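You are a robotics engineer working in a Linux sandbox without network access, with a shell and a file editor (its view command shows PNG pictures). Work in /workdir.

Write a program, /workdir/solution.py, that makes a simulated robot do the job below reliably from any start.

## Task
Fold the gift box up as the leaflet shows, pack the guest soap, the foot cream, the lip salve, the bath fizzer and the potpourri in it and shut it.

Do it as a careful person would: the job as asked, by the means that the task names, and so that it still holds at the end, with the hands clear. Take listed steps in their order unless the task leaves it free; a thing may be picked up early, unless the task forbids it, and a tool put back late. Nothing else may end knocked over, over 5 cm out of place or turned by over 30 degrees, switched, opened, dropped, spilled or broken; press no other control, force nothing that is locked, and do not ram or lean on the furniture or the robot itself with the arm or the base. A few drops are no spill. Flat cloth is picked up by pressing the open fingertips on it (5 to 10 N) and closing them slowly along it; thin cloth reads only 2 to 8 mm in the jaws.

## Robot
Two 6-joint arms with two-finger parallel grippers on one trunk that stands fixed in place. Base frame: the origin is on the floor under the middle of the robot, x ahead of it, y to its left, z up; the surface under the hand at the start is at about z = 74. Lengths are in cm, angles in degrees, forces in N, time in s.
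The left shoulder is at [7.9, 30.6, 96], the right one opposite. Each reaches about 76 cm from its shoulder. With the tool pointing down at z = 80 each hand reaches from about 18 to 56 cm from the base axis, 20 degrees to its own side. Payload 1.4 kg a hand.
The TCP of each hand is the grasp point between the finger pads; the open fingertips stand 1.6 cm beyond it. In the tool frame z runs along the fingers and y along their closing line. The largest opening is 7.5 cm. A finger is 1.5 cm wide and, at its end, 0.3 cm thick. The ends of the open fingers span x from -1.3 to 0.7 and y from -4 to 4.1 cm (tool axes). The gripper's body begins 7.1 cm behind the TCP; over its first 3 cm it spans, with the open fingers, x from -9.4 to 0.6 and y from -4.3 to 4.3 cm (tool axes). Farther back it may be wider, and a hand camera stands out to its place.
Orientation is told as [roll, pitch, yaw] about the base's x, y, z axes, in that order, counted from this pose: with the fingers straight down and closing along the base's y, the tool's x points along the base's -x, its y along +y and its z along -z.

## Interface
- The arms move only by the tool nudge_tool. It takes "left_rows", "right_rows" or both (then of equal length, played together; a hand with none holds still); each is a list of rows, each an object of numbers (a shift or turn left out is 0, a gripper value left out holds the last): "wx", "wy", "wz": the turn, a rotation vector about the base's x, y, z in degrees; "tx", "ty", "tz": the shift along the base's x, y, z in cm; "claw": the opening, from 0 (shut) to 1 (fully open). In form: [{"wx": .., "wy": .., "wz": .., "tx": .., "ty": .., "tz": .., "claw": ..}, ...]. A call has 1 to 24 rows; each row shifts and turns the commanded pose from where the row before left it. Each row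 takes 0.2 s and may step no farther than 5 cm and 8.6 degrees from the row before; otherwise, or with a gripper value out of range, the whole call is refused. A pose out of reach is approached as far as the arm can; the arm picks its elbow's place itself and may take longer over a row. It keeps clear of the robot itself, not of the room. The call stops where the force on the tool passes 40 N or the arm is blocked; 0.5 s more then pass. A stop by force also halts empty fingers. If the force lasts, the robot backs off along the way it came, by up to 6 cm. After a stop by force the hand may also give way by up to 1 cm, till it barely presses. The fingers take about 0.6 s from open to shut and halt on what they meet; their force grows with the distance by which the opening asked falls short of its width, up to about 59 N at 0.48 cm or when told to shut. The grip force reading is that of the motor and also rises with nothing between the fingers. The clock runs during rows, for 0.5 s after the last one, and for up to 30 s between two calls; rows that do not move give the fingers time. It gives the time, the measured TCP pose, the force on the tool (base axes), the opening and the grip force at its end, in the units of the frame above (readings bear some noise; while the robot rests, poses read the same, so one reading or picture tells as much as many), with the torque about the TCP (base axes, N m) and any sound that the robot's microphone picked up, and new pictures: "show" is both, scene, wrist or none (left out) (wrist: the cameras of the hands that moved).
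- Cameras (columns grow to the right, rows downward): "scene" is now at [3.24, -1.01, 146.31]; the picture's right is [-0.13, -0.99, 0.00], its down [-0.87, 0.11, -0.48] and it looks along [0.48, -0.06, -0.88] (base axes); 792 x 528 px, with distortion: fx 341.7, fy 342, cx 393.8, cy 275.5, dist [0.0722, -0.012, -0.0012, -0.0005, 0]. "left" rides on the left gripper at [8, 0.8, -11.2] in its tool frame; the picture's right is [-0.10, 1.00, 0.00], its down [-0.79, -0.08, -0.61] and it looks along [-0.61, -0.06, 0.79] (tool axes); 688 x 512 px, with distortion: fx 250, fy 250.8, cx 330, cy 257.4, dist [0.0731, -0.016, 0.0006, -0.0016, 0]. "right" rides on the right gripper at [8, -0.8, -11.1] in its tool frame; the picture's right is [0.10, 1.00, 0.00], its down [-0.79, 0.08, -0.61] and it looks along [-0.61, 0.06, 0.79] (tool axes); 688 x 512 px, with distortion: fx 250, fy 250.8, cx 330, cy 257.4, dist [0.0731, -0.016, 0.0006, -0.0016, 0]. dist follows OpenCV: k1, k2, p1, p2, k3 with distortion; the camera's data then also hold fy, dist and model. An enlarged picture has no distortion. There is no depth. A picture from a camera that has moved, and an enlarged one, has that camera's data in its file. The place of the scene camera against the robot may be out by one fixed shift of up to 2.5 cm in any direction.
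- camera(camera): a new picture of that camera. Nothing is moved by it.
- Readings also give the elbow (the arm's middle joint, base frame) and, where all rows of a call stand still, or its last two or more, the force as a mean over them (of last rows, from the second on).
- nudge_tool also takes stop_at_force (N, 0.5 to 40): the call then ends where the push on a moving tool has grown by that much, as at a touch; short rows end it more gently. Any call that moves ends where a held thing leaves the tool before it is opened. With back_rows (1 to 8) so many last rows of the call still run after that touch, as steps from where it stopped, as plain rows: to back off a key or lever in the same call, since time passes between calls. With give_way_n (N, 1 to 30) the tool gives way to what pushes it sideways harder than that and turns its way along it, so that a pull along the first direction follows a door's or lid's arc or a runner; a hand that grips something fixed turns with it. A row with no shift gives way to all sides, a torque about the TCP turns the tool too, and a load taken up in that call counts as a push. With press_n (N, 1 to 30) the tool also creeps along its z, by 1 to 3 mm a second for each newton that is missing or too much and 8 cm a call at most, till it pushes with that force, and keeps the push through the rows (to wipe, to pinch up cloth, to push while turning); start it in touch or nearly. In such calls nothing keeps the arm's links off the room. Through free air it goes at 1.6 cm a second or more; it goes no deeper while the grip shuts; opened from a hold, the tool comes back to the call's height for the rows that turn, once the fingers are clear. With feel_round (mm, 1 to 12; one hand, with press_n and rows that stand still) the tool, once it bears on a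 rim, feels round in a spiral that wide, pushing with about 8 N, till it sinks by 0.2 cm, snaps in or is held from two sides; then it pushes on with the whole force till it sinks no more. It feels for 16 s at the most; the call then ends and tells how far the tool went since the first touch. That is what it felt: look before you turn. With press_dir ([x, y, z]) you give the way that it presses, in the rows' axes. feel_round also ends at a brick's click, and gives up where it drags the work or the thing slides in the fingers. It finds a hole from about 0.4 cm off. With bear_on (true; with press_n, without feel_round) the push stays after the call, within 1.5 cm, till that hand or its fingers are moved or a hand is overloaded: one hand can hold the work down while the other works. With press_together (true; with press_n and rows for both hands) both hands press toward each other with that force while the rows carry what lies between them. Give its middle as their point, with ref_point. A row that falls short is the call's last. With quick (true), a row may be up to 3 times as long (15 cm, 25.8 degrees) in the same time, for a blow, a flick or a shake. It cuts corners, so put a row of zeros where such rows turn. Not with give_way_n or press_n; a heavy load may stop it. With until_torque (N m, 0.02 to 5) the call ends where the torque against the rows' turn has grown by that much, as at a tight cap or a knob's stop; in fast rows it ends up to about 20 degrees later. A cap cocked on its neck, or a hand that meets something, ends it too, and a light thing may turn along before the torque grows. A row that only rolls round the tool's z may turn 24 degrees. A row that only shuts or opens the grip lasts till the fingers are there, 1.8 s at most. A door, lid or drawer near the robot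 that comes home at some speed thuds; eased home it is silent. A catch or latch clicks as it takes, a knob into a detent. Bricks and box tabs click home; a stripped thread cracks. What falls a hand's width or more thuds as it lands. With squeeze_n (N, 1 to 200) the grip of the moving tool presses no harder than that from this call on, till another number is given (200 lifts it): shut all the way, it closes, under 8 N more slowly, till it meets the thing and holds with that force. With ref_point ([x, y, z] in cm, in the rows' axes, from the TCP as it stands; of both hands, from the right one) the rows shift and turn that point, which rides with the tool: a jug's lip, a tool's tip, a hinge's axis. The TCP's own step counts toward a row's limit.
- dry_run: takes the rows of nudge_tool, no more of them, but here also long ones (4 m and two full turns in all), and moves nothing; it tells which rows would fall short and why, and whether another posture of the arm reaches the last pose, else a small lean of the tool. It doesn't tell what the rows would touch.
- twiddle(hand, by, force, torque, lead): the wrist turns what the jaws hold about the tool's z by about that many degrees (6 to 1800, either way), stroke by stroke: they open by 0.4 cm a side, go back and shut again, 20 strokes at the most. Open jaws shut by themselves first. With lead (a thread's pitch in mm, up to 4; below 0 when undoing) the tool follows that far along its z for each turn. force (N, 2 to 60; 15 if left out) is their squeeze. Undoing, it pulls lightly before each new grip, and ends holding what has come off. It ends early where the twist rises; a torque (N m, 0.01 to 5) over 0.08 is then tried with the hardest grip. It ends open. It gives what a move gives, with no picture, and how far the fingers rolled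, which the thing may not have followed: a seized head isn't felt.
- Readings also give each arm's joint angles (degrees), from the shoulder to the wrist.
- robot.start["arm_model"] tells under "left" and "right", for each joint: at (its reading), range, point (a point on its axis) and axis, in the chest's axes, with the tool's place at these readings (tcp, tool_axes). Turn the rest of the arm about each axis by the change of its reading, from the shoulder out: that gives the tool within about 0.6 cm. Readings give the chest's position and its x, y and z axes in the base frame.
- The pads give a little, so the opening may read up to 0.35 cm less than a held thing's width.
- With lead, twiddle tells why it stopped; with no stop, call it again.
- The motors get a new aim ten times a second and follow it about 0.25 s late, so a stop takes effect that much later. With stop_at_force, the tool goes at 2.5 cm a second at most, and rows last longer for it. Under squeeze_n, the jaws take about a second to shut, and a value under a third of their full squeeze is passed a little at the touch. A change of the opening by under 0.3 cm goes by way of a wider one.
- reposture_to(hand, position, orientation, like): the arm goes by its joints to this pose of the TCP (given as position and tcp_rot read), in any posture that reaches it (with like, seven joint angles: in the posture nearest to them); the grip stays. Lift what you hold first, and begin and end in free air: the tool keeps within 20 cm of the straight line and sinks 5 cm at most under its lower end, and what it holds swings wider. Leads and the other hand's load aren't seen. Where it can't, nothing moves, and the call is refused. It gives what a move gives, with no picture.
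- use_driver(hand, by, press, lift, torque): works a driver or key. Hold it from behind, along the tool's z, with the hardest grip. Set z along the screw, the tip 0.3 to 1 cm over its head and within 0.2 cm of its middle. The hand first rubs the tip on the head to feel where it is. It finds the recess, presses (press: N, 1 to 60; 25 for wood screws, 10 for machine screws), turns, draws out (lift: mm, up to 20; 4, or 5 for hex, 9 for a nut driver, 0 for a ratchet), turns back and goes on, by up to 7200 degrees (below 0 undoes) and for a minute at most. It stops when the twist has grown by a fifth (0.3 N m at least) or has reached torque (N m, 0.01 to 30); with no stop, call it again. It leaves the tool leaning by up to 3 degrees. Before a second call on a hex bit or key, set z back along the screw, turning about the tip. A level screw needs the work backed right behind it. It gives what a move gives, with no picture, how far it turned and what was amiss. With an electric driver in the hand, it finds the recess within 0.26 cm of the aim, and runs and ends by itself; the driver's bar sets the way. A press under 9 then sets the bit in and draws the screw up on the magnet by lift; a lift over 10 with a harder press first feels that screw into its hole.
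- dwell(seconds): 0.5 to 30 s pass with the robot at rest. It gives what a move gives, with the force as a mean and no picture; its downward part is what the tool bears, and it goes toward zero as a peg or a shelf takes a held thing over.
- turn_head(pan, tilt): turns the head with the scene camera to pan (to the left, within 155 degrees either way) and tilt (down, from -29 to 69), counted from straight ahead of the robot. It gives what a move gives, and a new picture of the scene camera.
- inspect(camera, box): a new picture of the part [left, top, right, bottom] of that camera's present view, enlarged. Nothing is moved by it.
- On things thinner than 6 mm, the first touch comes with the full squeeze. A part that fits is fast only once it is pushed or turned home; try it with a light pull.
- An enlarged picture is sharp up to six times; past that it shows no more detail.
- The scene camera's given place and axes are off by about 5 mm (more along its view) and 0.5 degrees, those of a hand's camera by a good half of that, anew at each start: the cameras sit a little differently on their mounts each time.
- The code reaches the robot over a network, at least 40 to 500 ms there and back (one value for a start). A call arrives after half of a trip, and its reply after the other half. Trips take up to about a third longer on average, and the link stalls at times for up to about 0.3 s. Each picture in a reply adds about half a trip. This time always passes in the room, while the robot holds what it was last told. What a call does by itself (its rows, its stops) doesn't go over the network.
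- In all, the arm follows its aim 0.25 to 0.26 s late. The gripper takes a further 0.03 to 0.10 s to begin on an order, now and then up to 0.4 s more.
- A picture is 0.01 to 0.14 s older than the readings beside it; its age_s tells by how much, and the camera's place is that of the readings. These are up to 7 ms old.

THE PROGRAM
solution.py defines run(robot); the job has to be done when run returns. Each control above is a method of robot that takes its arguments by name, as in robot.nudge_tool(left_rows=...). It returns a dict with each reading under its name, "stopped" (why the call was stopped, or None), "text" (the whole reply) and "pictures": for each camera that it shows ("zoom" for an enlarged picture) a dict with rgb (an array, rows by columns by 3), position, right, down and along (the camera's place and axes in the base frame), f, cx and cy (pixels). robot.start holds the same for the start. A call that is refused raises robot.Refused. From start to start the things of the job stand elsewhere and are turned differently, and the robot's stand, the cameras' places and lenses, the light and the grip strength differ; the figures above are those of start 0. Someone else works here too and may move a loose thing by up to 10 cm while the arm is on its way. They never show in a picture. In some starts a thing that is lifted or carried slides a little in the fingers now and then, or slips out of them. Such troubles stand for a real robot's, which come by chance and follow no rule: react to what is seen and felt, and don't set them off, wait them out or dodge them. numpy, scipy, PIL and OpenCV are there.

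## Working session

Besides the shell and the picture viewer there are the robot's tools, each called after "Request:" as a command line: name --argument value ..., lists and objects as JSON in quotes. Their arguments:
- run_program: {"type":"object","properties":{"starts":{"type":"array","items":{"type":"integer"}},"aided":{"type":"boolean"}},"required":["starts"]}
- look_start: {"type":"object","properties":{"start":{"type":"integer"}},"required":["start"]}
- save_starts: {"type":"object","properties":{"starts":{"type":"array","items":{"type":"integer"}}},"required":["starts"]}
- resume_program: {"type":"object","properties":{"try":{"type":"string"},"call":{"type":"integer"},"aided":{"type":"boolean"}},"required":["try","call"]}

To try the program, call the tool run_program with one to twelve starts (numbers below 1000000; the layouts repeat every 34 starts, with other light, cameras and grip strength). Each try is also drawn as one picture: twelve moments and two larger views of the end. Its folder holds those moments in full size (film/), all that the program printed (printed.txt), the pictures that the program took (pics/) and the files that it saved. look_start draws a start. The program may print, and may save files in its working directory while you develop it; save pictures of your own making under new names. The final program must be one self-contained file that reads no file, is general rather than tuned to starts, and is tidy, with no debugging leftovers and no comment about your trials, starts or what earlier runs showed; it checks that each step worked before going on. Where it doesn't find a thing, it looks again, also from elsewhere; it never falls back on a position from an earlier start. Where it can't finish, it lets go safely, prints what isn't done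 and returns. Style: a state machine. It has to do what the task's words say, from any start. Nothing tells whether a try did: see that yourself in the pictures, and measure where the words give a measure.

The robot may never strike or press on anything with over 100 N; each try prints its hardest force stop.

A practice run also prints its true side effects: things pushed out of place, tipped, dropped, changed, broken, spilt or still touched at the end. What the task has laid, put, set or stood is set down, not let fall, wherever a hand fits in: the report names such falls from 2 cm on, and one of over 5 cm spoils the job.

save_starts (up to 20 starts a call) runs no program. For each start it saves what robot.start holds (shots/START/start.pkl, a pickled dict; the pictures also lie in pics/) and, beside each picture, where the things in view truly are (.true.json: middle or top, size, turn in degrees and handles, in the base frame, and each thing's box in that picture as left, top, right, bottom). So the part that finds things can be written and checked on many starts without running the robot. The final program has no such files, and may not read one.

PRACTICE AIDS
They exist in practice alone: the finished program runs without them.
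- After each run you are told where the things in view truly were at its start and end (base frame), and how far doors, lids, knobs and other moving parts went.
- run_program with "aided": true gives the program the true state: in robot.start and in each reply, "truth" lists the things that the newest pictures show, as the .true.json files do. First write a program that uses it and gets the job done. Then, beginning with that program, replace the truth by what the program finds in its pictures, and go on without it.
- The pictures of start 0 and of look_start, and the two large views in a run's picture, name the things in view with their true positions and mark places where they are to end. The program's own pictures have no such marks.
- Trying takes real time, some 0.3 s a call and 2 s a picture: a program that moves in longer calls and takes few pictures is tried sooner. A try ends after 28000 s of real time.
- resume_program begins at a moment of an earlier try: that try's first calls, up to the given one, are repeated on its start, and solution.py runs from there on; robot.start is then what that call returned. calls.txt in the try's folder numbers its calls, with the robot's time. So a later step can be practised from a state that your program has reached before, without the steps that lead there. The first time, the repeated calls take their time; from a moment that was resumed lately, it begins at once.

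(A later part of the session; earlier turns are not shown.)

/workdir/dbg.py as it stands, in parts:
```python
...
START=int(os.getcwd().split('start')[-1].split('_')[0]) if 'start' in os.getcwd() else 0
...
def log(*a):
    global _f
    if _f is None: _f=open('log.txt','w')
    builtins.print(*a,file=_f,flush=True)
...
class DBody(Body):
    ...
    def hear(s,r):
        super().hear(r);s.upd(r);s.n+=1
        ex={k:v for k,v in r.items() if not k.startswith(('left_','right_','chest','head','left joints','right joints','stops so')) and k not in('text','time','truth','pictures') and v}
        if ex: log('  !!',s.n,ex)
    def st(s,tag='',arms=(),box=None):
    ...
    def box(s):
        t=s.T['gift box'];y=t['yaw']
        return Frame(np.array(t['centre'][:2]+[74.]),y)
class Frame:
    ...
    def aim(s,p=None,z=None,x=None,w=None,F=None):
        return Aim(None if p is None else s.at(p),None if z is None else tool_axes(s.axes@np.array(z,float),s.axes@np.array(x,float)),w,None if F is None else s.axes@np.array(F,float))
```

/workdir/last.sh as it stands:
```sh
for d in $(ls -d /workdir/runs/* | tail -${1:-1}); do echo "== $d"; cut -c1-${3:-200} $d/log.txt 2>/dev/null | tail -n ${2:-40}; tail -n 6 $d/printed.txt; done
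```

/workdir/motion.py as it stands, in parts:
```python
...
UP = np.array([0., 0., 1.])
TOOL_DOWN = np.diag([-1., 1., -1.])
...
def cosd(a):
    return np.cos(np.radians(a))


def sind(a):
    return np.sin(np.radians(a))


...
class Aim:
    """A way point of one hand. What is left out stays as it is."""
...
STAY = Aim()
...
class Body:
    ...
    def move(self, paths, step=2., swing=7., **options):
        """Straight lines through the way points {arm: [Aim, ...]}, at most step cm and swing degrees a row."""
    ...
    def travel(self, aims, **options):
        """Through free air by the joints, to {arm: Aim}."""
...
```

Request:
run_program --starts '[1,35,69]' --aided true

```text
start 1: the program ran to its end; ended at 62 s after 23 calls; force stops 0; side effects: gift left side is still touched; picture: runs/020_start1/film.png
truly, at the start (base frame, cm): gift box middle [37.3, 1.4, 74.1], turned 5.0 degrees; guest soap middle [28.0, -28.6, 75.0], turned 35.0 degrees; gift box inside top [37.3, 1.6, 74.3], turned 5.0 degrees; foot cream middle [46.4, -26.6, 75.0], turned -51.0 degrees; lip salve middle [44.1, -41.9, 74.8], turned 8.0 degrees; bath fizzer middle [41.1, 45.9, 75.0], turned -169.0 degrees; potpourri middle [58.6, 37.3, 75.0], turned 101.0 degrees; gift box lid flap middle [34.3, 35.0, 74.1], turned to 0.0 degrees (shut 90.0, open 0.0); gift box lid middle [35.3, 24.3, 74.1], turned to 0.0 degrees (shut 90.0, open 0.0); gift box right lid wing middle [45.4, 25.5, 74.1], turned to 0.0 degrees (shut 90.0, open 0.0); gift box left lid wing middle [25.1, 23.7, 74.1], turned to 0.0 degrees (shut 90.0, open 0.0); gift box inner wall middle [38.8, -15.9, 74.1], turned to 0.0 degrees (shut 90.0, open 0.0); gift box back wall middle [36.2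, 13.1, 74.1], turned to -0.0 degrees (shut 90.0, open 0.0); gift box left front ear middle [27.1, -11.2, 74.1], turned to -0.0 degrees (shut 90.0, open 0.0); gift box wall top middle [38.5, -13.1, 74.1], turned to -0.0 degrees (shut 90.0, open 0.0); gift box right back ear middle [47.4, 14.1, 74.1], turned to 0.0 degrees (shut 90.0, open 0.0)
truly, at the end (base frame, cm): gift box middle [43.4, 2.5, 74.2], turned 9.0 degrees; guest soap middle [28.0, -28.6, 75.0], turned 35.0 degrees; gift box inside top [43.4, 2.7, 74.3], turned 9.0 degrees; foot cream middle [46.4, -26.6, 75.0], turned -51.0 degrees; bath fizzer middle [41.1, 45.9, 75.0], turned -169.0 degrees; potpourri middle [58.6, 37.3, 75.0], turned 101.0 degrees; gift box left side middle [32.4, 0.7, 74.9], turned to 16.6 degrees (shut 90.0, open 0.0); gift box left front ear middle [34.3, -10.9, 74.9], turned to 0.0 degrees (shut 90.0, open 0.0); gift box front wall middle [45.3, -9.0, 74.2], turned to 0.4 degrees (shut 90.0, open 0.0); gift box wall top middle [45.8, -11.9, 74.2], turned to -0.0 degrees (shut 90.0, open 0.0); gift box left back ear middle [30.5, 12.3, 74.9], turned to 0.0 degrees (shut 90.0, open 0.0); gift box inner wall middle [46.2, -14.7, 74.2], turned to -0.0 degrees (shut 90.0, open 0.0); gift box back wall middle [41.5, 14.1, 74.2], turned to -0.0 degrees (shut 90.0, open 0.0); gift box left lid wing middle [29.5, 23.8, 74.2], turned to 0.2 degrees (shut 90.0, open 0.0); gift box lid flap middle [37.9, 35.8, 74.2], turned to 0.0 degrees (shut 90.0, open 0.0); gift box right side middle [54.4, 4.4, 74.2], turned to -0.1 degrees (shut 90.0, open 0.0)
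truly, parts that move: gift box lid flap turns from 90 (shut) to 0 (open) degrees: 0 at the start, 0 to 0 on the way, 0 at the end; gift box lid turns from 90 (shut) to 0 (open) degrees: 0 at the start, 0 to 0 on the way, 0 at the end; gift box right lid wing turns from 90 (shut) to 0 (open) degrees: 0 at the start, 0 to 0 on the way, 0 at the end; gift box left lid wing turns from 90 (shut) to 0 (open) degrees: 0 at the start, 0 to 0.2 on the way, 0.2 at the end; gift box inner wall turns from 90 (shut) to 0 (open) degrees: 0 at the start, 0 to 0 on the way, -0 at the end; gift box back wall turns from 90 (shut) to 0 (open) degrees: -0 at the start, -0.6 to 0.1 on the way, -0 at the end; gift box left front ear turns from 90 (shut) to 0 (open) degrees: -0 at the start, -0 to -0 on the way, 0 at the end; gift box wall top turns from 90 (shut) to 0 (open) degrees: -0 at the start, -0 to -0 on the way, -0 at the end

start 35: the program ran to its end; ended at 59 s after 23 calls; force stops 0; side effects: gift flap is still touched; picture: runs/020_start35/film.png
truly, at the start (base frame, cm): gift box middle [37.3, 1.4, 74.1], turned 5.0 degrees; guest soap middle [28.0, -28.6, 75.0], turned 35.0 degrees; gift box inside top [37.3, 1.6, 74.3], turned 5.0 degrees; foot cream middle [46.4, -26.6, 75.0], turned -51.0 degrees; lip salve middle [44.1, -41.9, 74.8], turned 8.0 degrees; bath fizzer middle [41.1, 45.9, 75.0], turned -169.0 degrees; potpourri middle [58.6, 37.3, 75.0], turned 101.0 degrees; gift box lid flap middle [34.3, 35.0, 74.1], turned to 0.0 degrees (shut 90.0, open 0.0); gift box lid middle [35.3, 24.3, 74.1], turned to 0.0 degrees (shut 90.0, open 0.0); gift box right lid wing middle [45.4, 25.5, 74.1], turned to 0.0 degrees (shut 90.0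, open 0.0); gift box left lid wing middle [25.1, 23.7, 74.1], turned to 0.0 degrees (shut 90.0, open 0.0); gift box inner wall middle [38.8, -15.9, 74.1], turned to 0.0 degrees (shut 90.0, open 0.0); gift box back wall middle [36.2, 13.1, 74.1], turned to -0.0 degrees (shut 90.0, open 0.0); gift box left front ear middle [27.1, -11.2, 74.1], turned to -0.0 degrees (shut 90.0, open 0.0); gift box right back ear middle [47.4, 14.1, 74.1], turned to 0.0 degrees (shut 90.0, open 0.0); gift box wall top middle [38.5, -13.1, 74.1], turned to -0.0 degrees (shut 90.0, open 0.0)
truly, at the end (base frame, cm): gift box middle [37.4, -4.1, 74.1], turned 5.0 degrees; guest soap middle [28.0, -28.6, 75.0], turned 35.0 degrees; gift box inside top [37.4, -4.0, 74.3], turned 5.0 degrees; foot cream middle [46.6, -27.8, 75.0], turned -49.0 degrees; lip salve middle [44.1, -41.9, 74.8], turned 8.0 degrees; bath fizzer middle [41.1, 45.9, 75.0], turned -169.0 degrees; potpourri middle [58.6, 37.3, 75.0], turned 101.0 degrees; gift box lid flap middle [34.5, 29.2, 75.1], turned to 27.4 degrees (shut 90.0, open 0.0); gift box lid middle [35.4, 18.7, 74.2], turned to -0.0 degrees (shut 90.0, open 0.0); gift box left lid wing middle [25.2, 18.2, 74.2], turned to 0.3 degrees (shut 90.0, open 0.0); gift box right lid wing middle [45.6, 19.9, 74.2], turned to 0.4 degrees (shut 90.0, open 0.0); gift box back wall middle [36.4, 7.6, 74.2], turned to 0.0 degrees (shut 90.0, open 0.0); gift box left back ear middle [25.2, 6.5, 74.2], turned to 0.1 degrees (shut 90.0, open 0.0); gift box right back ear middle [47.6, 8.5, 74.2], turned to 0.1 degrees (shut 90.0, open 0.0); gift box inner wall middle [38.9, -21.5, 74.2], turned to 0.0 degrees (shut 90.0, open 0.0); gift box left front ear middle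 [27.2, -16.8, 74.2], turned to 0.1 degrees (shut 90.0, open 0.0)
truly, parts that move: gift box lid flap turns from 90 (shut) to 0 (open) degrees: 0 at the start, 0 to 70.9 on the way, 27.4 at the end; gift box lid turns from 90 (shut) to 0 (open) degrees: 0 at the start, 0 to 0.1 on the way, -0 at the end; gift box right lid wing turns from 90 (shut) to 0 (open) degrees: 0 at the start, 0 to 0.4 on the way, 0.4 at the end; gift box left lid wing turns from 90 (shut) to 0 (open) degrees: 0 at the start, 0 to 0.3 on the way, 0.3 at the end; gift box inner wall turns from 90 (shut) to 0 (open) degrees: 0 at the start, 0 to 0 on the way, 0 at the end; gift box back wall turns from 90 (shut) to 0 (open) degrees: -0 at the start, -0.1 to -0 on the way, 0 at the end; gift box left front ear turns from 90 (shut) to 0 (open) degrees: -0 at the start, -0 to 0.1 on the way, 0.1 at the end; gift box right back ear turns from 90 (shut) to 0 (open) degrees: 0 at the start, 0 to 0.1 on the way, 0.1 at the end

start 69: the program ran to its end; ended at 47 s after 18 calls; force stops 0; side effects: none; picture: runs/020_start69/film.png
truly, at the start (base frame, cm): gift box middle [37.3, 1.4, 74.1], turned 5.0 degrees; guest soap middle [28.0, -28.6, 75.0], turned 35.0 degrees; gift box inside top [37.3, 1.6, 74.3], turned 5.0 degrees; foot cream middle [46.4, -26.6, 75.0], turned -51.0 degrees; lip salve middle [44.1, -41.9, 74.8], turned 8.0 degrees; bath fizzer middle [41.1, 45.9, 75.0], turned -169.0 degrees; potpourri middle [58.6, 37.3, 75.0], turned 101.0 degrees; gift box left front ear middle [27.1, -11.2, 74.1], turned to -0.0 degrees (shut 90.0, open 0.0); gift box inner wall middle [38.8, -15.9, 74.1], turned to 0.0 degrees (shut 90.0, open 0.0); gift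 box wall top middle [38.5, -13.1, 74.1], turned to -0.0 degrees (shut 90.0, open 0.0); gift box back wall middle [36.2, 13.1, 74.1], turned to -0.0 degrees (shut 90.0, open 0.0); gift box left back ear middle [25.1, 12.1, 74.1], turned to 0.0 degrees (shut 90.0, open 0.0); gift box front wall middle [38.3, -10.2, 74.1], turned to -0.0 degrees (shut 90.0, open 0.0); gift box lid middle [35.3, 24.3, 74.1], turned to 0.0 degrees (shut 90.0, open 0.0); gift box left lid wing middle [25.1, 23.7, 74.1], turned to 0.0 degrees (shut 90.0, open 0.0); gift box left side middle [26.1, 0.5, 74.1], turned to 0.0 degrees (shut 90.0, open 0.0)
truly, at the end (base frame, cm): gift box middle [37.3, 1.8, 74.2], turned 5.0 degrees; guest soap middle [28.0, -28.6, 75.0], turned 35.0 degrees; gift box inside top [37.3, 1.9, 74.3], turned 5.0 degrees; foot cream middle [46.4, -26.6, 75.0], turned -51.0 degrees; lip salve middle [44.1, -41.9, 74.8], turned 8.0 degrees; bath fizzer middle [41.1, 45.9, 75.0], turned -169.0 degrees; potpourri middle [58.6, 37.3, 75.0], turned 101.0 degrees; gift box right lid wing middle [45.4, 25.8, 74.7], turned to 16.9 degrees (shut 90.0, open 0.0); gift box lid middle [35.4, 24.6, 74.1], turned to 0.1 degrees (shut 90.0, open 0.0); gift box right back ear middle [47.5, 14.4, 74.2], turned to 0.0 degrees (shut 90.0, open 0.0); gift box lid flap middle [34.5, 35.3, 74.2], turned to 0.2 degrees (shut 90.0, open 0.0); gift box back wall middle [36.3, 13.5, 74.2], turned to -0.1 degrees (shut 90.0, open 0.0); gift box left lid wing middle [25.2, 24.1, 74.2], turned to 0.0 degrees (shut 90.0, open 0.0); gift box left back ear middle [25.2, 12.5, 74.2], turned to -0.0 degrees (shut 90.0, open 0.0); gift box right side middle [48.5, 2.7, 74.2], turned to 0.1 degrees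 (shut 90.0, open 0.0); gift box inner wall middle [38.8, -15.6, 74.2], turned to -0.0 degrees (shut 90.0, open 0.0)
truly, parts that move: gift box left front ear turns from 90 (shut) to 0 (open) degrees: -0 at the start, -0 to -0 on the way, -0 at the end; gift box inner wall turns from 90 (shut) to 0 (open) degrees: 0 at the start, 0 to 0 on the way, -0 at the end; gift box wall top turns from 90 (shut) to 0 (open) degrees: -0 at the start, -0 to -0 on the way, -0 at the end; gift box back wall turns from 90 (shut) to 0 (open) degrees: -0 at the start, -0.1 to -0 on the way, -0.1 at the end; gift box left back ear turns from 90 (shut) to 0 (open) degrees: 0 at the start, 0 to 0 on the way, -0 at the end; gift box front wall turns from 90 (shut) to 0 (open) degrees: -0 at the start, -0 to -0 on the way, -0 at the end; gift box lid turns from 90 (shut) to 0 (open) degrees: 0 at the start, 0 to 0.1 on the way, 0.1 at the end; gift box left lid wing turns from 90 (shut) to 0 (open) degrees: 0 at the start, 0 to 0 on the way, 0 at the end
```

```bash
cd /workdir && sh last.sh 3 40 170
```

```text
== /workdir/runs/020_start1
[6] 16 d=0.8 r:[-11. -4.4 1.1] e[-0.3 -0.4 -0.4] r[-2 0 1] F[-6 0 16] w5.6 box[37.2, 1.4, 74.1]5 Ls=22
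[8] back box[37.2, 1.4, 74.1]5 Ls=5
[12] 30 d=1.2 r:[-10.3 -4.5 1.6] e[-0.2 -0.5 -0.7] r[-2 -1 2] F[-6 1 15] w5.2 box[37.4, 1.4, 74.1]5 Ls=39
[14] back box[37.8, 1.5, 74.2]6 Ls=15
[18] 30 d=1.8 r:[-9.8 -4.5 1.6] e[-0.2 -0.5 -0.6] r[-2 -1 2] F[-5 0 17] w5.5 box[38.0, 1.6, 74.1]6 Ls=55 Rfe=1
[20] back box[38.8, 1.8, 74.1]7 Ls=25
[22] grip r:[-8.6 -3.9 3.1] e[0.5 0.1 0.5] r[0 -2 2] F[-1 -1 1] w0.6 box[43.0, 2.6, 74.2]9 Ls=33
  !! 23 {'stopped': 'stopped in row 11 (right hand): the held thing left the tool; the commanded pose is now the measured one', 'stopped in row 11 (right hand)': 'the hel
TROUBLE stopped in row 11 (right hand): the held thing left the tool; the commanded pose is now the measured one
== /workdir/runs/020_start35
[6] 16 d=1.4 l:[0. 33.3 0.6] e[0. 0.5 -0.5] r[0 0 1] F[-1 6 16] w4.4 box[37.2, 2.1, 74.2]5 flap=7
[8] back box[37.2, 1.4, 74.2]5 flap=7
[12] 30 d=2.4 l:[-0.2 31.6 1.1] e[-0.2 -0.1 -0.7] r[-2 0 2] F[-3 5 15] w5.3 box[37.2, 1.2, 74.2]5 flap=52
[14] back box[37.2, 0.2, 74.2]5 flap=24
[18] 30 d=2.7 l:[-0.1 31. 1. ] e[-0.1 -0.1 -0.6] r[-1 0 1] F[-4 5 16] w4.8 box[37.2, -0.1, 74.2]5 flap=71
[20] back box[37.3, -0.9, 74.2]5 flap=34
[22] grip l:[0.3 31.9 2.5] e[0.3 -0. 0.4] r[0 0 0] F[1 -1 0] w0.4 box[37.4, -3.9, 74.2]5 flap=38
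  !! 23 {'stopped': 'stopped in row 10 (left hand): the held thing left the tool; the commanded pose is now the measured one', 'stopped in row 10 (left hand)': 'the held 
TROUBLE stopped in row 10 (left hand): the held thing left the tool; the commanded pose is now the measured one
== /workdir/runs/020_start69
[6] 16 d=0.0 l:[10.4 22.8 1. ] e[0.1 -0.2 -0.2] r[0 0 0] F[6 -1 15] w3.7 box[37.5, 1.6, 74.2]4 Rw=18
[8] back box[37.1, 1.4, 74.2]6 Rw=2
[12] 30 d=0.0 l:[9.9 22.9 1.5] e[-0.2 -0.1 -0.1] r[-1 1 0] F[5 -1 15] w3.8 box[37.4, 1.6, 74.2]5 Rw=32
[14] back box[37.3, 1.6, 74.2]6 Rw=10
  !! 18 {'stopped': 'stopped in row 6 (left hand): the arm was blocked (hand on something outside); the commanded pose is now the measured one', 'stopped in row 6 (left h
TROUBLE stopped in row 6 (left hand): the arm was blocked (hand on something outside); the commanded pose is now the measured one
```

```bash
cd /workdir && cat > solution.py <<'E'
import sys; sys.path.insert(0,'/workdir')
from dbg import *
def run(robot):
    try: main(robot)
    except Trouble as e: log('TROUBLE',e)
def main(robot):
    b=DBody(robot);v=START//34
    park=lambda a:Aim([28,34*a.side,94],TOOL_DOWN)
    b.travel({a:park(a) for a in b.arms})
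    N,S=20,13
    if v==0: arm,name,out,cam,H,L,lean,hp=b.right,'left side',[-1,0,0],[0,-1,0],[-8.66,-3,.3],5.14,15,[3,0]
    if v==1: arm,name,out,cam,H,L,lean,hp=b.left,'lid flap',[0,1,0],[-1,0,0],[0,31.57,.3],4.18,8,[0,4]
    if v==2: arm,name,out,cam,H,L,lean,hp=b.left,'right lid wing',[1,0,0],[0,1,0],[8.2,22,.3],4.3,15,[-3,18]
    ho=b.left if arm is b.right else b.right
    out,cam,H=map(np.array,(out,cam,H));H=H+UP*1.2*sind(lean)
    def ax(roll):
        up=UP*cosd(roll)-out*sind(roll);return -(up*cosd(lean)+cam*sind(lean)),cam
    def P(roll,g,d,dz=0,**k):
        return f.aim(H-out*d+(out*cosd(roll)+UP*sind(roll))*g/2+UP*dz,*ax(roll),**k)
    def span(roll,d,h):
        return d*cosd(roll)+np.sqrt(max(0,L*L-(h+d*sind(roll))**2))
    f=b.box();b.travel({arm:P(0,7.5,1.6,8,w=7.5)})
    for top in (30,30,30):
        f=b.box();a0=b.T[name]['now'];h=0;d=1.5
        b.move({arm:[P(-2.5,7.5,d,1.,w=7.5)]})
        b.move({arm:[P(-2.5,7.5,d),Aim(force=-6*UP),P(-2.5,d+L-.3,d,w=d+L-.3),STAY,Aim(force=-N*UP)]},step=.4,squeeze_n=6)
        w0=arm.opening
        b.move({arm:[P(-1,w0,w0-L,w=0),STAY]},squeeze_n=S)
        d=max(0,arm.opening+.15-L)
        b.move({arm:[P(r,span(r,d,h),d) for r in np.linspace(0,top,6)]});b.st(f'{top} w0={w0} d={d:.1f}',[arm],f)
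        g=arm.opening
        b.move({arm:[P(top,g+.5,d,w=g+.5),P(10,7.5,d,w=7.5),P(0,7.5,d,F=0*UP),P(0,7.5,d,.5)]},step=.5);b.st('back')
        if b.T[name]['now']>14: break
    else: return
    f=b.box()
    b.travel({ho:f.aim(hp+[8],[0,-.7*ho.side,-1],[-1,0,0],0)});b.move({ho:[f.aim(hp+[1.5])]});b.move({ho:[f.aim(hp+[.4]),Aim(force=-15*UP)],arm:[P(0,7.5,d,.1)]},step=.4)
    def Q(a,push):
        u=out*cosd(a)+UP*sind(a);n=UP*cosd(max(a,90))-out*sind(max(a,90));w=np.interp(a,[25,90],[7.5,3.5])
        p=H+u*L-UP*1.3 if a<90 else H+u*(L-1.3)
        return f.aim(p+n*push-out*w/2,*ax(0),w)
    a0=b.T[name]['now']
    b.move({arm:[Q(a0,0),Q(a0+5,1.5),Q(40,2),Q(60,1.8),Q(80,1.5)]},step=.7);b.st(80,[arm,ho],f)
    for top,wait in ([(140,0),(140,30),(140,0),(140,0)] if v==0 else [(140,0),(165,0),(180,0),(180,20)]):
        A=np.linspace(60,top,9);path=[Q(a,np.interp(a,[60,100,180],[0,1.3,1.8])) for a in A]
        b.move({arm:path[2:]+[STAY]},step=.7);b.st(top,[arm],f)
        if wait: b.hear(robot.dwell(seconds=wait))
        b.move({arm:path[::-1]+[Q(45,0)]},step=.7);b.st('rel')
    b.hear(robot.dwell(seconds=20));b.st('wait')
E
```

```text
(no output)
```

Request:
run_program --starts '[1,35,69]' --aided true

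```text
start 1: the program ran to its end; ended at 116 s after 21 calls; force stops 0; side effects: gift is still touched; picture: runs/021_start1/film.png
truly, at the start (base frame, cm): gift box middle [37.3, 1.4, 74.1], turned 5.0 degrees; guest soap middle [28.0, -28.6, 75.0], turned 35.0 degrees; gift box inside top [37.3, 1.6, 74.3], turned 5.0 degrees; foot cream middle [46.4, -26.6, 75.0], turned -51.0 degrees; lip salve middle [44.1, -41.9, 74.8], turned 8.0 degrees; bath fizzer middle [41.1, 45.9, 75.0], turned -169.0 degrees; potpourri middle [58.6, 37.3, 75.0], turned 101.0 degrees; gift box lid flap middle [34.3, 35.0, 74.1], turned to 0.0 degrees (shut 90.0, open 0.0); gift box lid middle [35.3, 24.3, 74.1], turned to 0.0 degrees (shut 90.0, open 0.0); gift box right lid wing middle [45.4, 25.5, 74.1], turned to 0.0 degrees (shut 90.0, open 0.0); gift box left lid wing middle [25.1, 23.7, 74.1], turned to 0.0 degrees (shut 90.0, open 0.0); gift box inner wall middle [38.8, -15.9, 74.1], turned to 0.0 degrees (shut 90.0, open 0.0); gift box back wall middle [36.2, 13.1, 74.1], turned to -0.0 degrees (shut 90.0, open 0.0); gift box left front ear middle [27.1, -11.2, 74.1], turned to -0.0 degrees (shut 90.0, open 0.0); gift box wall top middle [38.5, -13.1, 74.1], turned to -0.0 degrees (shut 90.0, open 0.0); gift box right back ear middle [47.4, 14.1, 74.1], turned to 0.0 degrees (shut 90.0, open 0.0)
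truly, at the end (base frame, cm): gift box middle [37.6, 1.3, 74.1], turned 6.0 degrees; guest soap middle [28.0, -28.6, 75.0], turned 35.0 degrees; gift box inside top [37.6, 1.5, 74.3], turned 6.0 degrees; bath fizzer middle [41.1, 45.9, 75.0], turned -169.0 degrees; potpourri middle [58.6, 37.3, 75.0], turned 101.0 degrees; gift box left side middle [26.6, 0.1, 74.8], turned to 15.1 degrees (shut 90.0, open 0.0); gift box left front ear middle [27.9, -11.6, 74.8], turned to -0.0 degrees (shut 90.0, open 0.0); gift box right side middle [48.8, 2.5, 74.2], turned to 0.1 degrees (shut 90.0, open 0.0); gift box back wall middle [36.4, 13.0, 74.1], turned to 0.0 degrees (shut 90.0, open 0.0); gift box front wall middle [38.9, -10.3, 74.2], turned to 0.2 degrees (shut 90.0, open 0.0); gift box right back ear middle [47.5, 14.1, 74.2], turned to 0.1 degrees (shut 90.0, open 0.0); gift box wall top middle [39.2, -13.2, 74.2], turned to -0.0 degrees (shut 90.0, open 0.0); gift box right front ear middle [50.1, -9.2, 74.2], turned to -0.0 degrees (shut 90.0, open 0.0); gift box left back ear middle [25.3, 11.7, 74.8], turned to -0.0 degrees (shut 90.0, open 0.0); gift box inner wall middle [39.5, -16.0, 74.2], turned to -0.0 degrees (shut 90.0, open 0.0); gift box lid middle [35.2, 24.1, 74.2], turned to -0.0 degrees (shut 90.0, open 0.0)
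truly, parts that move: gift box lid flap turns from 90 (shut) to 0 (open) degrees: 0 at the start, 0 to 0 on the way, -0 at the end; gift box lid turns from 90 (shut) to 0 (open) degrees: 0 at the start, 0 to 0 on the way, -0 at the end; gift box right lid wing turns from 90 (shut) to 0 (open) degrees: 0 at the start, 0 to 0 on the way, 0 at the end; gift box left lid wing turns from 90 (shut) to 0 (open) degrees: 0 at the start, 0 to 0 on the way, 0 at the end; gift box inner wall turns from 90 (shut) to 0 (open) degrees: 0 at the start, 0 to 0 on the way, -0 at the end; gift box back wall turns from 90 (shut) to 0 (open) degrees: -0 at the start, -0 to 0.1 on the way, 0 at the end; gift box left front ear turns from 90 (shut) to 0 (open) degrees: -0 at the start, -0 to -0 on the way, -0 at the end; gift box wall top turns from 90 (shut) to 0 (open) degrees: -0 at the start, -0 to -0 on the way, -0 at the end

start 35: the program ran to its end; ended at 39 s after 17 calls; force stops 0; side effects: none; picture: runs/021_start35/film.png
truly, at the start (base frame, cm): gift box middle [37.3, 1.4, 74.1], turned 5.0 degrees; guest soap middle [28.0, -28.6, 75.0], turned 35.0 degrees; gift box inside top [37.3, 1.6, 74.3], turned 5.0 degrees; foot cream middle [46.4, -26.6, 75.0], turned -51.0 degrees; lip salve middle [44.1, -41.9, 74.8], turned 8.0 degrees; bath fizzer middle [41.1, 45.9, 75.0], turned -169.0 degrees; potpourri middle [58.6, 37.3, 75.0], turned 101.0 degrees; gift box lid flap middle [34.3, 35.0, 74.1], turned to 0.0 degrees (shut 90.0, open 0.0); gift box lid middle [35.3, 24.3, 74.1], turned to 0.0 degrees (shut 90.0, open 0.0); gift box right lid wing middle [45.4, 25.5, 74.1], turned to 0.0 degrees (shut 90.0, open 0.0); gift box left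 lid wing middle [25.1, 23.7, 74.1], turned to 0.0 degrees (shut 90.0, open 0.0); gift box inner wall middle [38.8, -15.9, 74.1], turned to 0.0 degrees (shut 90.0, open 0.0); gift box back wall middle [36.2, 13.1, 74.1], turned to -0.0 degrees (shut 90.0, open 0.0); gift box left front ear middle [27.1, -11.2, 74.1], turned to -0.0 degrees (shut 90.0, open 0.0); gift box right back ear middle [47.4, 14.1, 74.1], turned to 0.0 degrees (shut 90.0, open 0.0); gift box wall top middle [38.5, -13.1, 74.1], turned to -0.0 degrees (shut 90.0, open 0.0)
truly, at the end (base frame, cm): gift box middle [37.2, 1.7, 74.2], turned 5.0 degrees; guest soap middle [28.0, -28.6, 75.0], turned 35.0 degrees; gift box inside top [37.2, 1.9, 74.3], turned 5.0 degrees; foot cream middle [46.4, -26.6, 75.0], turned -51.0 degrees; lip salve middle [44.1, -41.9, 74.8], turned 8.0 degrees; bath fizzer middle [41.1, 45.9, 75.0], turned -169.0 degrees; potpourri middle [58.6, 37.3, 75.0], turned 101.0 degrees; gift box lid flap middle [34.1, 35.2, 74.2], turned to 0.2 degrees (shut 90.0, open 0.0); gift box lid middle [35.1, 24.5, 74.1], turned to 0.0 degrees (shut 90.0, open 0.0); gift box left lid wing middle [24.9, 23.9, 74.2], turned to 0.1 degrees (shut 90.0, open 0.0); gift box right lid wing middle [45.2, 25.8, 74.2], turned to 0.1 degrees (shut 90.0, open 0.0); gift box back wall middle [36.1, 13.4, 74.2], turned to -0.0 degrees (shut 90.0, open 0.0); gift box left back ear middle [25.0, 12.3, 74.2], turned to -0.0 degrees (shut 90.0, open 0.0); gift box right back ear middle [47.3, 14.4, 74.2], turned to -0.0 degrees (shut 90.0, open 0.0); gift box inner wall middle [38.8, -15.7, 74.2], turned to -0.0 degrees (shut 90.0, open 0.0); gift box left front ear middle [27.1, -11.0, 74.2], turned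 to 0.0 degrees (shut 90.0, open 0.0)
truly, parts that move: gift box lid flap turns from 90 (shut) to 0 (open) degrees: 0 at the start, 0 to 1.9 on the way, 0.2 at the end; gift box lid turns from 90 (shut) to 0 (open) degrees: 0 at the start, 0 to 0 on the way, 0 at the end; gift box right lid wing turns from 90 (shut) to 0 (open) degrees: 0 at the start, 0 to 0.1 on the way, 0.1 at the end; gift box left lid wing turns from 90 (shut) to 0 (open) degrees: 0 at the start, 0 to 0.1 on the way, 0.1 at the end; gift box inner wall turns from 90 (shut) to 0 (open) degrees: 0 at the start, 0 to 0 on the way, -0 at the end; gift box back wall turns from 90 (shut) to 0 (open) degrees: -0 at the start, -0 to -0 on the way, -0 at the end; gift box left front ear turns from 90 (shut) to 0 (open) degrees: -0 at the start, -0 to -0 on the way, 0 at the end; gift box right back ear turns from 90 (shut) to 0 (open) degrees: 0 at the start, 0 to 0 on the way, -0 at the end

start 69: the program ran to its end; ended at 59 s after 24 calls; force stops 1, the hardest at 40 N; side effects: gift lid is still touched; picture: runs/021_start69/film.png
truly, at the start (base frame, cm): gift box middle [37.3, 1.4, 74.1], turned 5.0 degrees; guest soap middle [28.0, -28.6, 75.0], turned 35.0 degrees; gift box inside top [37.3, 1.6, 74.3], turned 5.0 degrees; foot cream middle [46.4, -26.6, 75.0], turned -51.0 degrees; lip salve middle [44.1, -41.9, 74.8], turned 8.0 degrees; bath fizzer middle [41.1, 45.9, 75.0], turned -169.0 degrees; potpourri middle [58.6, 37.3, 75.0], turned 101.0 degrees; gift box left front ear middle [27.1, -11.2, 74.1], turned to -0.0 degrees (shut 90.0, open 0.0); gift box inner wall middle [38.8, -15.9, 74.1], turned to 0.0 degrees (shut 90.0, open 0.0); gift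 box wall top middle [38.5, -13.1, 74.1], turned to -0.0 degrees (shut 90.0, open 0.0); gift box back wall middle [36.2, 13.1, 74.1], turned to -0.0 degrees (shut 90.0, open 0.0); gift box left back ear middle [25.1, 12.1, 74.1], turned to 0.0 degrees (shut 90.0, open 0.0); gift box front wall middle [38.3, -10.2, 74.1], turned to -0.0 degrees (shut 90.0, open 0.0); gift box lid middle [35.3, 24.3, 74.1], turned to 0.0 degrees (shut 90.0, open 0.0); gift box left lid wing middle [25.1, 23.7, 74.1], turned to 0.0 degrees (shut 90.0, open 0.0); gift box left side middle [26.1, 0.5, 74.1], turned to 0.0 degrees (shut 90.0, open 0.0)
truly, at the end (base frame, cm): gift box middle [37.1, 3.5, 74.2], turned 8.0 degrees; guest soap middle [28.0, -28.6, 75.0], turned 35.0 degrees; gift box inside top [37.1, 3.7, 74.3], turned 8.0 degrees; foot cream middle [46.4, -26.6, 75.0], turned -51.0 degrees; lip salve middle [44.1, -41.9, 74.8], turned 8.0 degrees; bath fizzer middle [41.1, 45.9, 75.0], turned -169.0 degrees; potpourri middle [58.6, 37.3, 75.0], turned 101.0 degrees; gift box right lid wing middle [43.8, 28.0, 74.5], turned to 9.7 degrees (shut 90.0, open 0.0); gift box back wall middle [35.4, 15.1, 74.1], turned to -0.0 degrees (shut 90.0, open 0.0); gift box lid middle [33.8, 26.2, 74.1], turned to 0.0 degrees (shut 90.0, open 0.0); gift box left back ear middle [24.3, 13.4, 74.2], turned to 0.0 degrees (shut 90.0, open 0.0); gift box left lid wing middle [23.6, 25.0, 74.2], turned to 0.2 degrees (shut 90.0, open 0.0); gift box right back ear middle [46.5, 16.7, 74.2], turned to 0.0 degrees (shut 90.0, open 0.0); gift box lid flap middle [32.2, 36.8, 74.2], turned to 0.4 degrees (shut 90.0, open 0.0); gift box left side middle [26.0, 1.8, 74.2], turned to 0.0 degrees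 (shut 90.0, open 0.0); gift box right side middle [48.2, 5.1, 74.2], turned to 1.2 degrees (shut 90.0, open 0.0)
truly, parts that move: gift box left front ear turns from 90 (shut) to 0 (open) degrees: -0 at the start, -0 to -0 on the way, -0 at the end; gift box inner wall turns from 90 (shut) to 0 (open) degrees: 0 at the start, 0 to 0 on the way, -0 at the end; gift box wall top turns from 90 (shut) to 0 (open) degrees: -0 at the start, -0 to -0 on the way, -0 at the end; gift box back wall turns from 90 (shut) to 0 (open) degrees: -0 at the start, -0.1 to -0 on the way, -0 at the end; gift box left back ear turns from 90 (shut) to 0 (open) degrees: 0 at the start, 0 to 0 on the way, 0 at the end; gift box front wall turns from 90 (shut) to 0 (open) degrees: -0 at the start, -0 to -0 on the way, -0 at the end; gift box lid turns from 90 (shut) to 0 (open) degrees: 0 at the start, 0 to 0.1 on the way, 0 at the end; gift box left lid wing turns from 90 (shut) to 0 (open) degrees: 0 at the start, 0 to 0.2 on the way, 0.2 at the end
```

```bash
cd /workdir && sh last.sh 3 40 170
```

```text
== /workdir/runs/021_start1
[6] 30 w0=6.56 d=1.6 r:[-9.5 -3.4 1.3] e[0.4 -0.4 -0.9] r[-2 -2 2] F[-1 2 16] w4.5 box[37.4, 1.5, 74.1]5 Ls=15
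[7] back box[37.4, 1.5, 74.2]5 Ls=15
[11] 80 r:[-6.3 -3.1 4.1] e[-0.3 -0.1 -0.2] r[0 1 0] F[1 1 -1] w4.4 l:[3. 0.1 0.6] e[0. 0.1 0.2] r[0 0 0] F[0 1 18] w0.0 box[37.7, 1.3, 74.1]6 Ls=15
[12] 140 r:[-3. -2.9 1.9] e[0. 0.1 0. ] r[0 0 0] F[-5 -2 1] w3.5 box[37.7, 1.3, 74.1]6 Ls=15
[13] rel box[37.7, 1.3, 74.1]6 Ls=15
[14] 140 r:[-2.8 -2.8 1.9] e[0.2 0.2 0. ] r[0 0 0] F[-4 -3 1] w3.6 box[37.7, 1.3, 74.1]6 Ls=15
[16] rel box[37.7, 1.3, 74.1]6 Ls=15
[17] 140 r:[-3. -2.8 2. ] e[0. 0.2 0.1] r[0 0 0] F[-3 -3 0] w3.6 box[37.7, 1.3, 74.1]6 Ls=15
[18] rel box[37.7, 1.3, 74.1]6 Ls=15
[19] 140 r:[-2.5 -2.6 2. ] e[0.4 0.4 0.1] r[1 -1 0] F[0 1 0] w3.6 box[37.7, 1.3, 74.1]6 Ls=15
[20] rel box[37.7, 1.3, 74.1]6 Ls=15
[21] wait box[37.6, 1.3, 74.1]6 Ls=15
== /workdir/runs/021_start35
[6] 30 w0=5.55 d=1.5 l:[-0.3 31.6 0.8] e[-0.3 -0.8 -1. ] r[-4 1 1] F[-2 3 16] w3.8 box[37.3, 1.7, 74.2]5
[7] back box[37.3, 1.6, 74.2]5
[11] 30 w0=5.53 d=1.5 l:[-0.1 31.5 0.8] e[-0.1 -0.9 -1. ] r[-3 1 1] F[0 4 15] w3.8 box[37.2, 1.7, 74.2]5
[12] back box[37.2, 1.6, 74.2]5
[16] 30 w0=5.8 d=1.8 l:[-0.1 30.9 0.6] e[-0.1 -1.3 -1.3] r[-5 1 1] F[3 1 12] w2.5 box[37.2, 1.9, 74.2]5
[17] back box[37.2, 1.7, 74.2]5
== /workdir/runs/021_start69
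[6] 30 w0=5.48 d=0.5 l:[8. 22.1 1. ] e[-1.7 0.1 -0.8] r[0 4 0] F[0 -1 19] w2.0 box[37.4, 1.5, 74.2]5 Rw=3
[7] back box[37.4, 1.5, 74.2]5 Rw=4
[11] 30 w0=5.56 d=0.6 l:[8.4 22. 1.2] e[-1.2 -0. -0.6] r[0 2 0] F[3 0 17] w2.8 box[37.2, 1.6, 74.2]5 Rw=13
[12] back box[37.2, 1.6, 74.2]5 Rw=13
[16] 30 w0=5.56 d=0.5 l:[9. 21.8 1.5] e[-0.8 -0.2 -0.3] r[0 2 0] F[3 -1 20] w4.3 box[37.2, 1.6, 74.2]5 Rw=46
[17] back box[37.2, 1.6, 74.2]5 Rw=18
[21] 80 l:[9.7 25.9 1.3] e[4.3 3.9 -2.3] r[9 -9 4] F[19 3 -25] w4.3 r:[-3.6 19.4 2. ] e[-0.6 1.4 1.6] r[1 -5 5] F[-10 -5 23] w0.0 box[36.9, 3.7, 74.2]8 Rs=1 Rw=8
[22] 140 l:[8.9 26.1 0.9] e[5.7 4.1 -0.4] r[10 -11 5] F[16 4 -12] w3.4 box[36.9, 3.7, 74.3]8 t1 Rs=1 Rw=1
[23] rel box[37.0, 3.6, 74.2]9 Rs=1 Rw=10
  !! 24 {'stopped': 'stopped in row 7 (right hand): the force on the tool passed its limit at 40 N (the readings are from after the stop); the commanded pose is now the m
TROUBLE stopped in row 7 (right hand): the force on the tool passed its limit at 40 N (the readings are from after the stop); the commanded pose is now the measured one
```

```bash
cd /workdir
cat > solution.py <<'E'
import sys; sys.path.insert(0,'/workdir')
from dbg import *
def run(robot):
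    b=DBody(robot);v=START//34
    park=lambda a:Aim([28,36*a.side,94],TOOL_DOWN)
    b.travel({a:park(a) for a in b.arms})
    N,S,D,lean,pre=[(22,12,1.3,0,-4),(22,20,1.8,0,-4),(22,12,1.3,22,-4),(22,8,1.3,0,-4)][v]
    log('N,S,D,lean,pre',N,S,D,lean,pre)
    for arm,name,out,cam,H,L in [(b.right,'left side',[-1,0,0],[0,-1,0],[-8.66,-5,.3],5.14),(b.left,'right side',[1,0,0],[0,1,0],[8.66,6,.3],5.14),
            (b.left,'right lid wing',[1,0,0],[0,1,0],[8.2,24,.3],4.3),(b.left,'left lid wing',[-1,0,0],[0,1,0],[-8.2,23,.3],4.3),(b.left,'lid flap',[0,1,0],[-1,0,0],[0,31.57,.3],4.18)]:
        out,cam,H=map(np.array,(out,cam,H));H=H+UP*1.2*sind(lean)
        def ax(roll):
            up=UP*cosd(roll)-out*sind(roll);return -(up*cosd(lean)+cam*sind(lean)),cam
        def P(roll,g,d,dz=0,**k):
            return f.aim(H-out*d+(out*cosd(roll)+UP*sind(roll))*g/2+UP*dz,*ax(roll),**k)
        def span(roll,d,h=0):
            return d*cosd(roll)+np.sqrt(max(0,L*L-(h+d*sind(roll))**2))
        try:
            f=b.box();d=D;W=min(7.5,d+L+.7);top=26
            b.travel({arm:P(0,W,d,5,w=W)})
            b.move({arm:[P(pre,W,d,1.)]})
            b.move({arm:[P(pre,W,d),Aim(force=-6*UP),Aim(width=W-1,force=-N*UP),Aim(width=0),STAY,STAY]},step=.4,squeeze_n=S)
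            w0=arm.opening;d=max(0,w0+.15-L)
            b.move({arm:[P(r,span(r,d),d) for r in np.linspace(1,top,6)]});b.st(f'w0={w0}',[arm],f)
            g=arm.opening
            b.move({arm:[P(top,g+.5,d,w=g+.5),P(10,7.5,d,w=7.5),P(0,7.5,d,F=0*UP),P(0,7.5,d,.5)]},step=.5)
        except Trouble as e: b.st('TROUBLE')
        b.move({arm:[Aim(arm.tip+5*UP,width=7.5)]})
        if arm is b.right: b.travel({arm:park(arm)})
E
```

```text
(no output)
```

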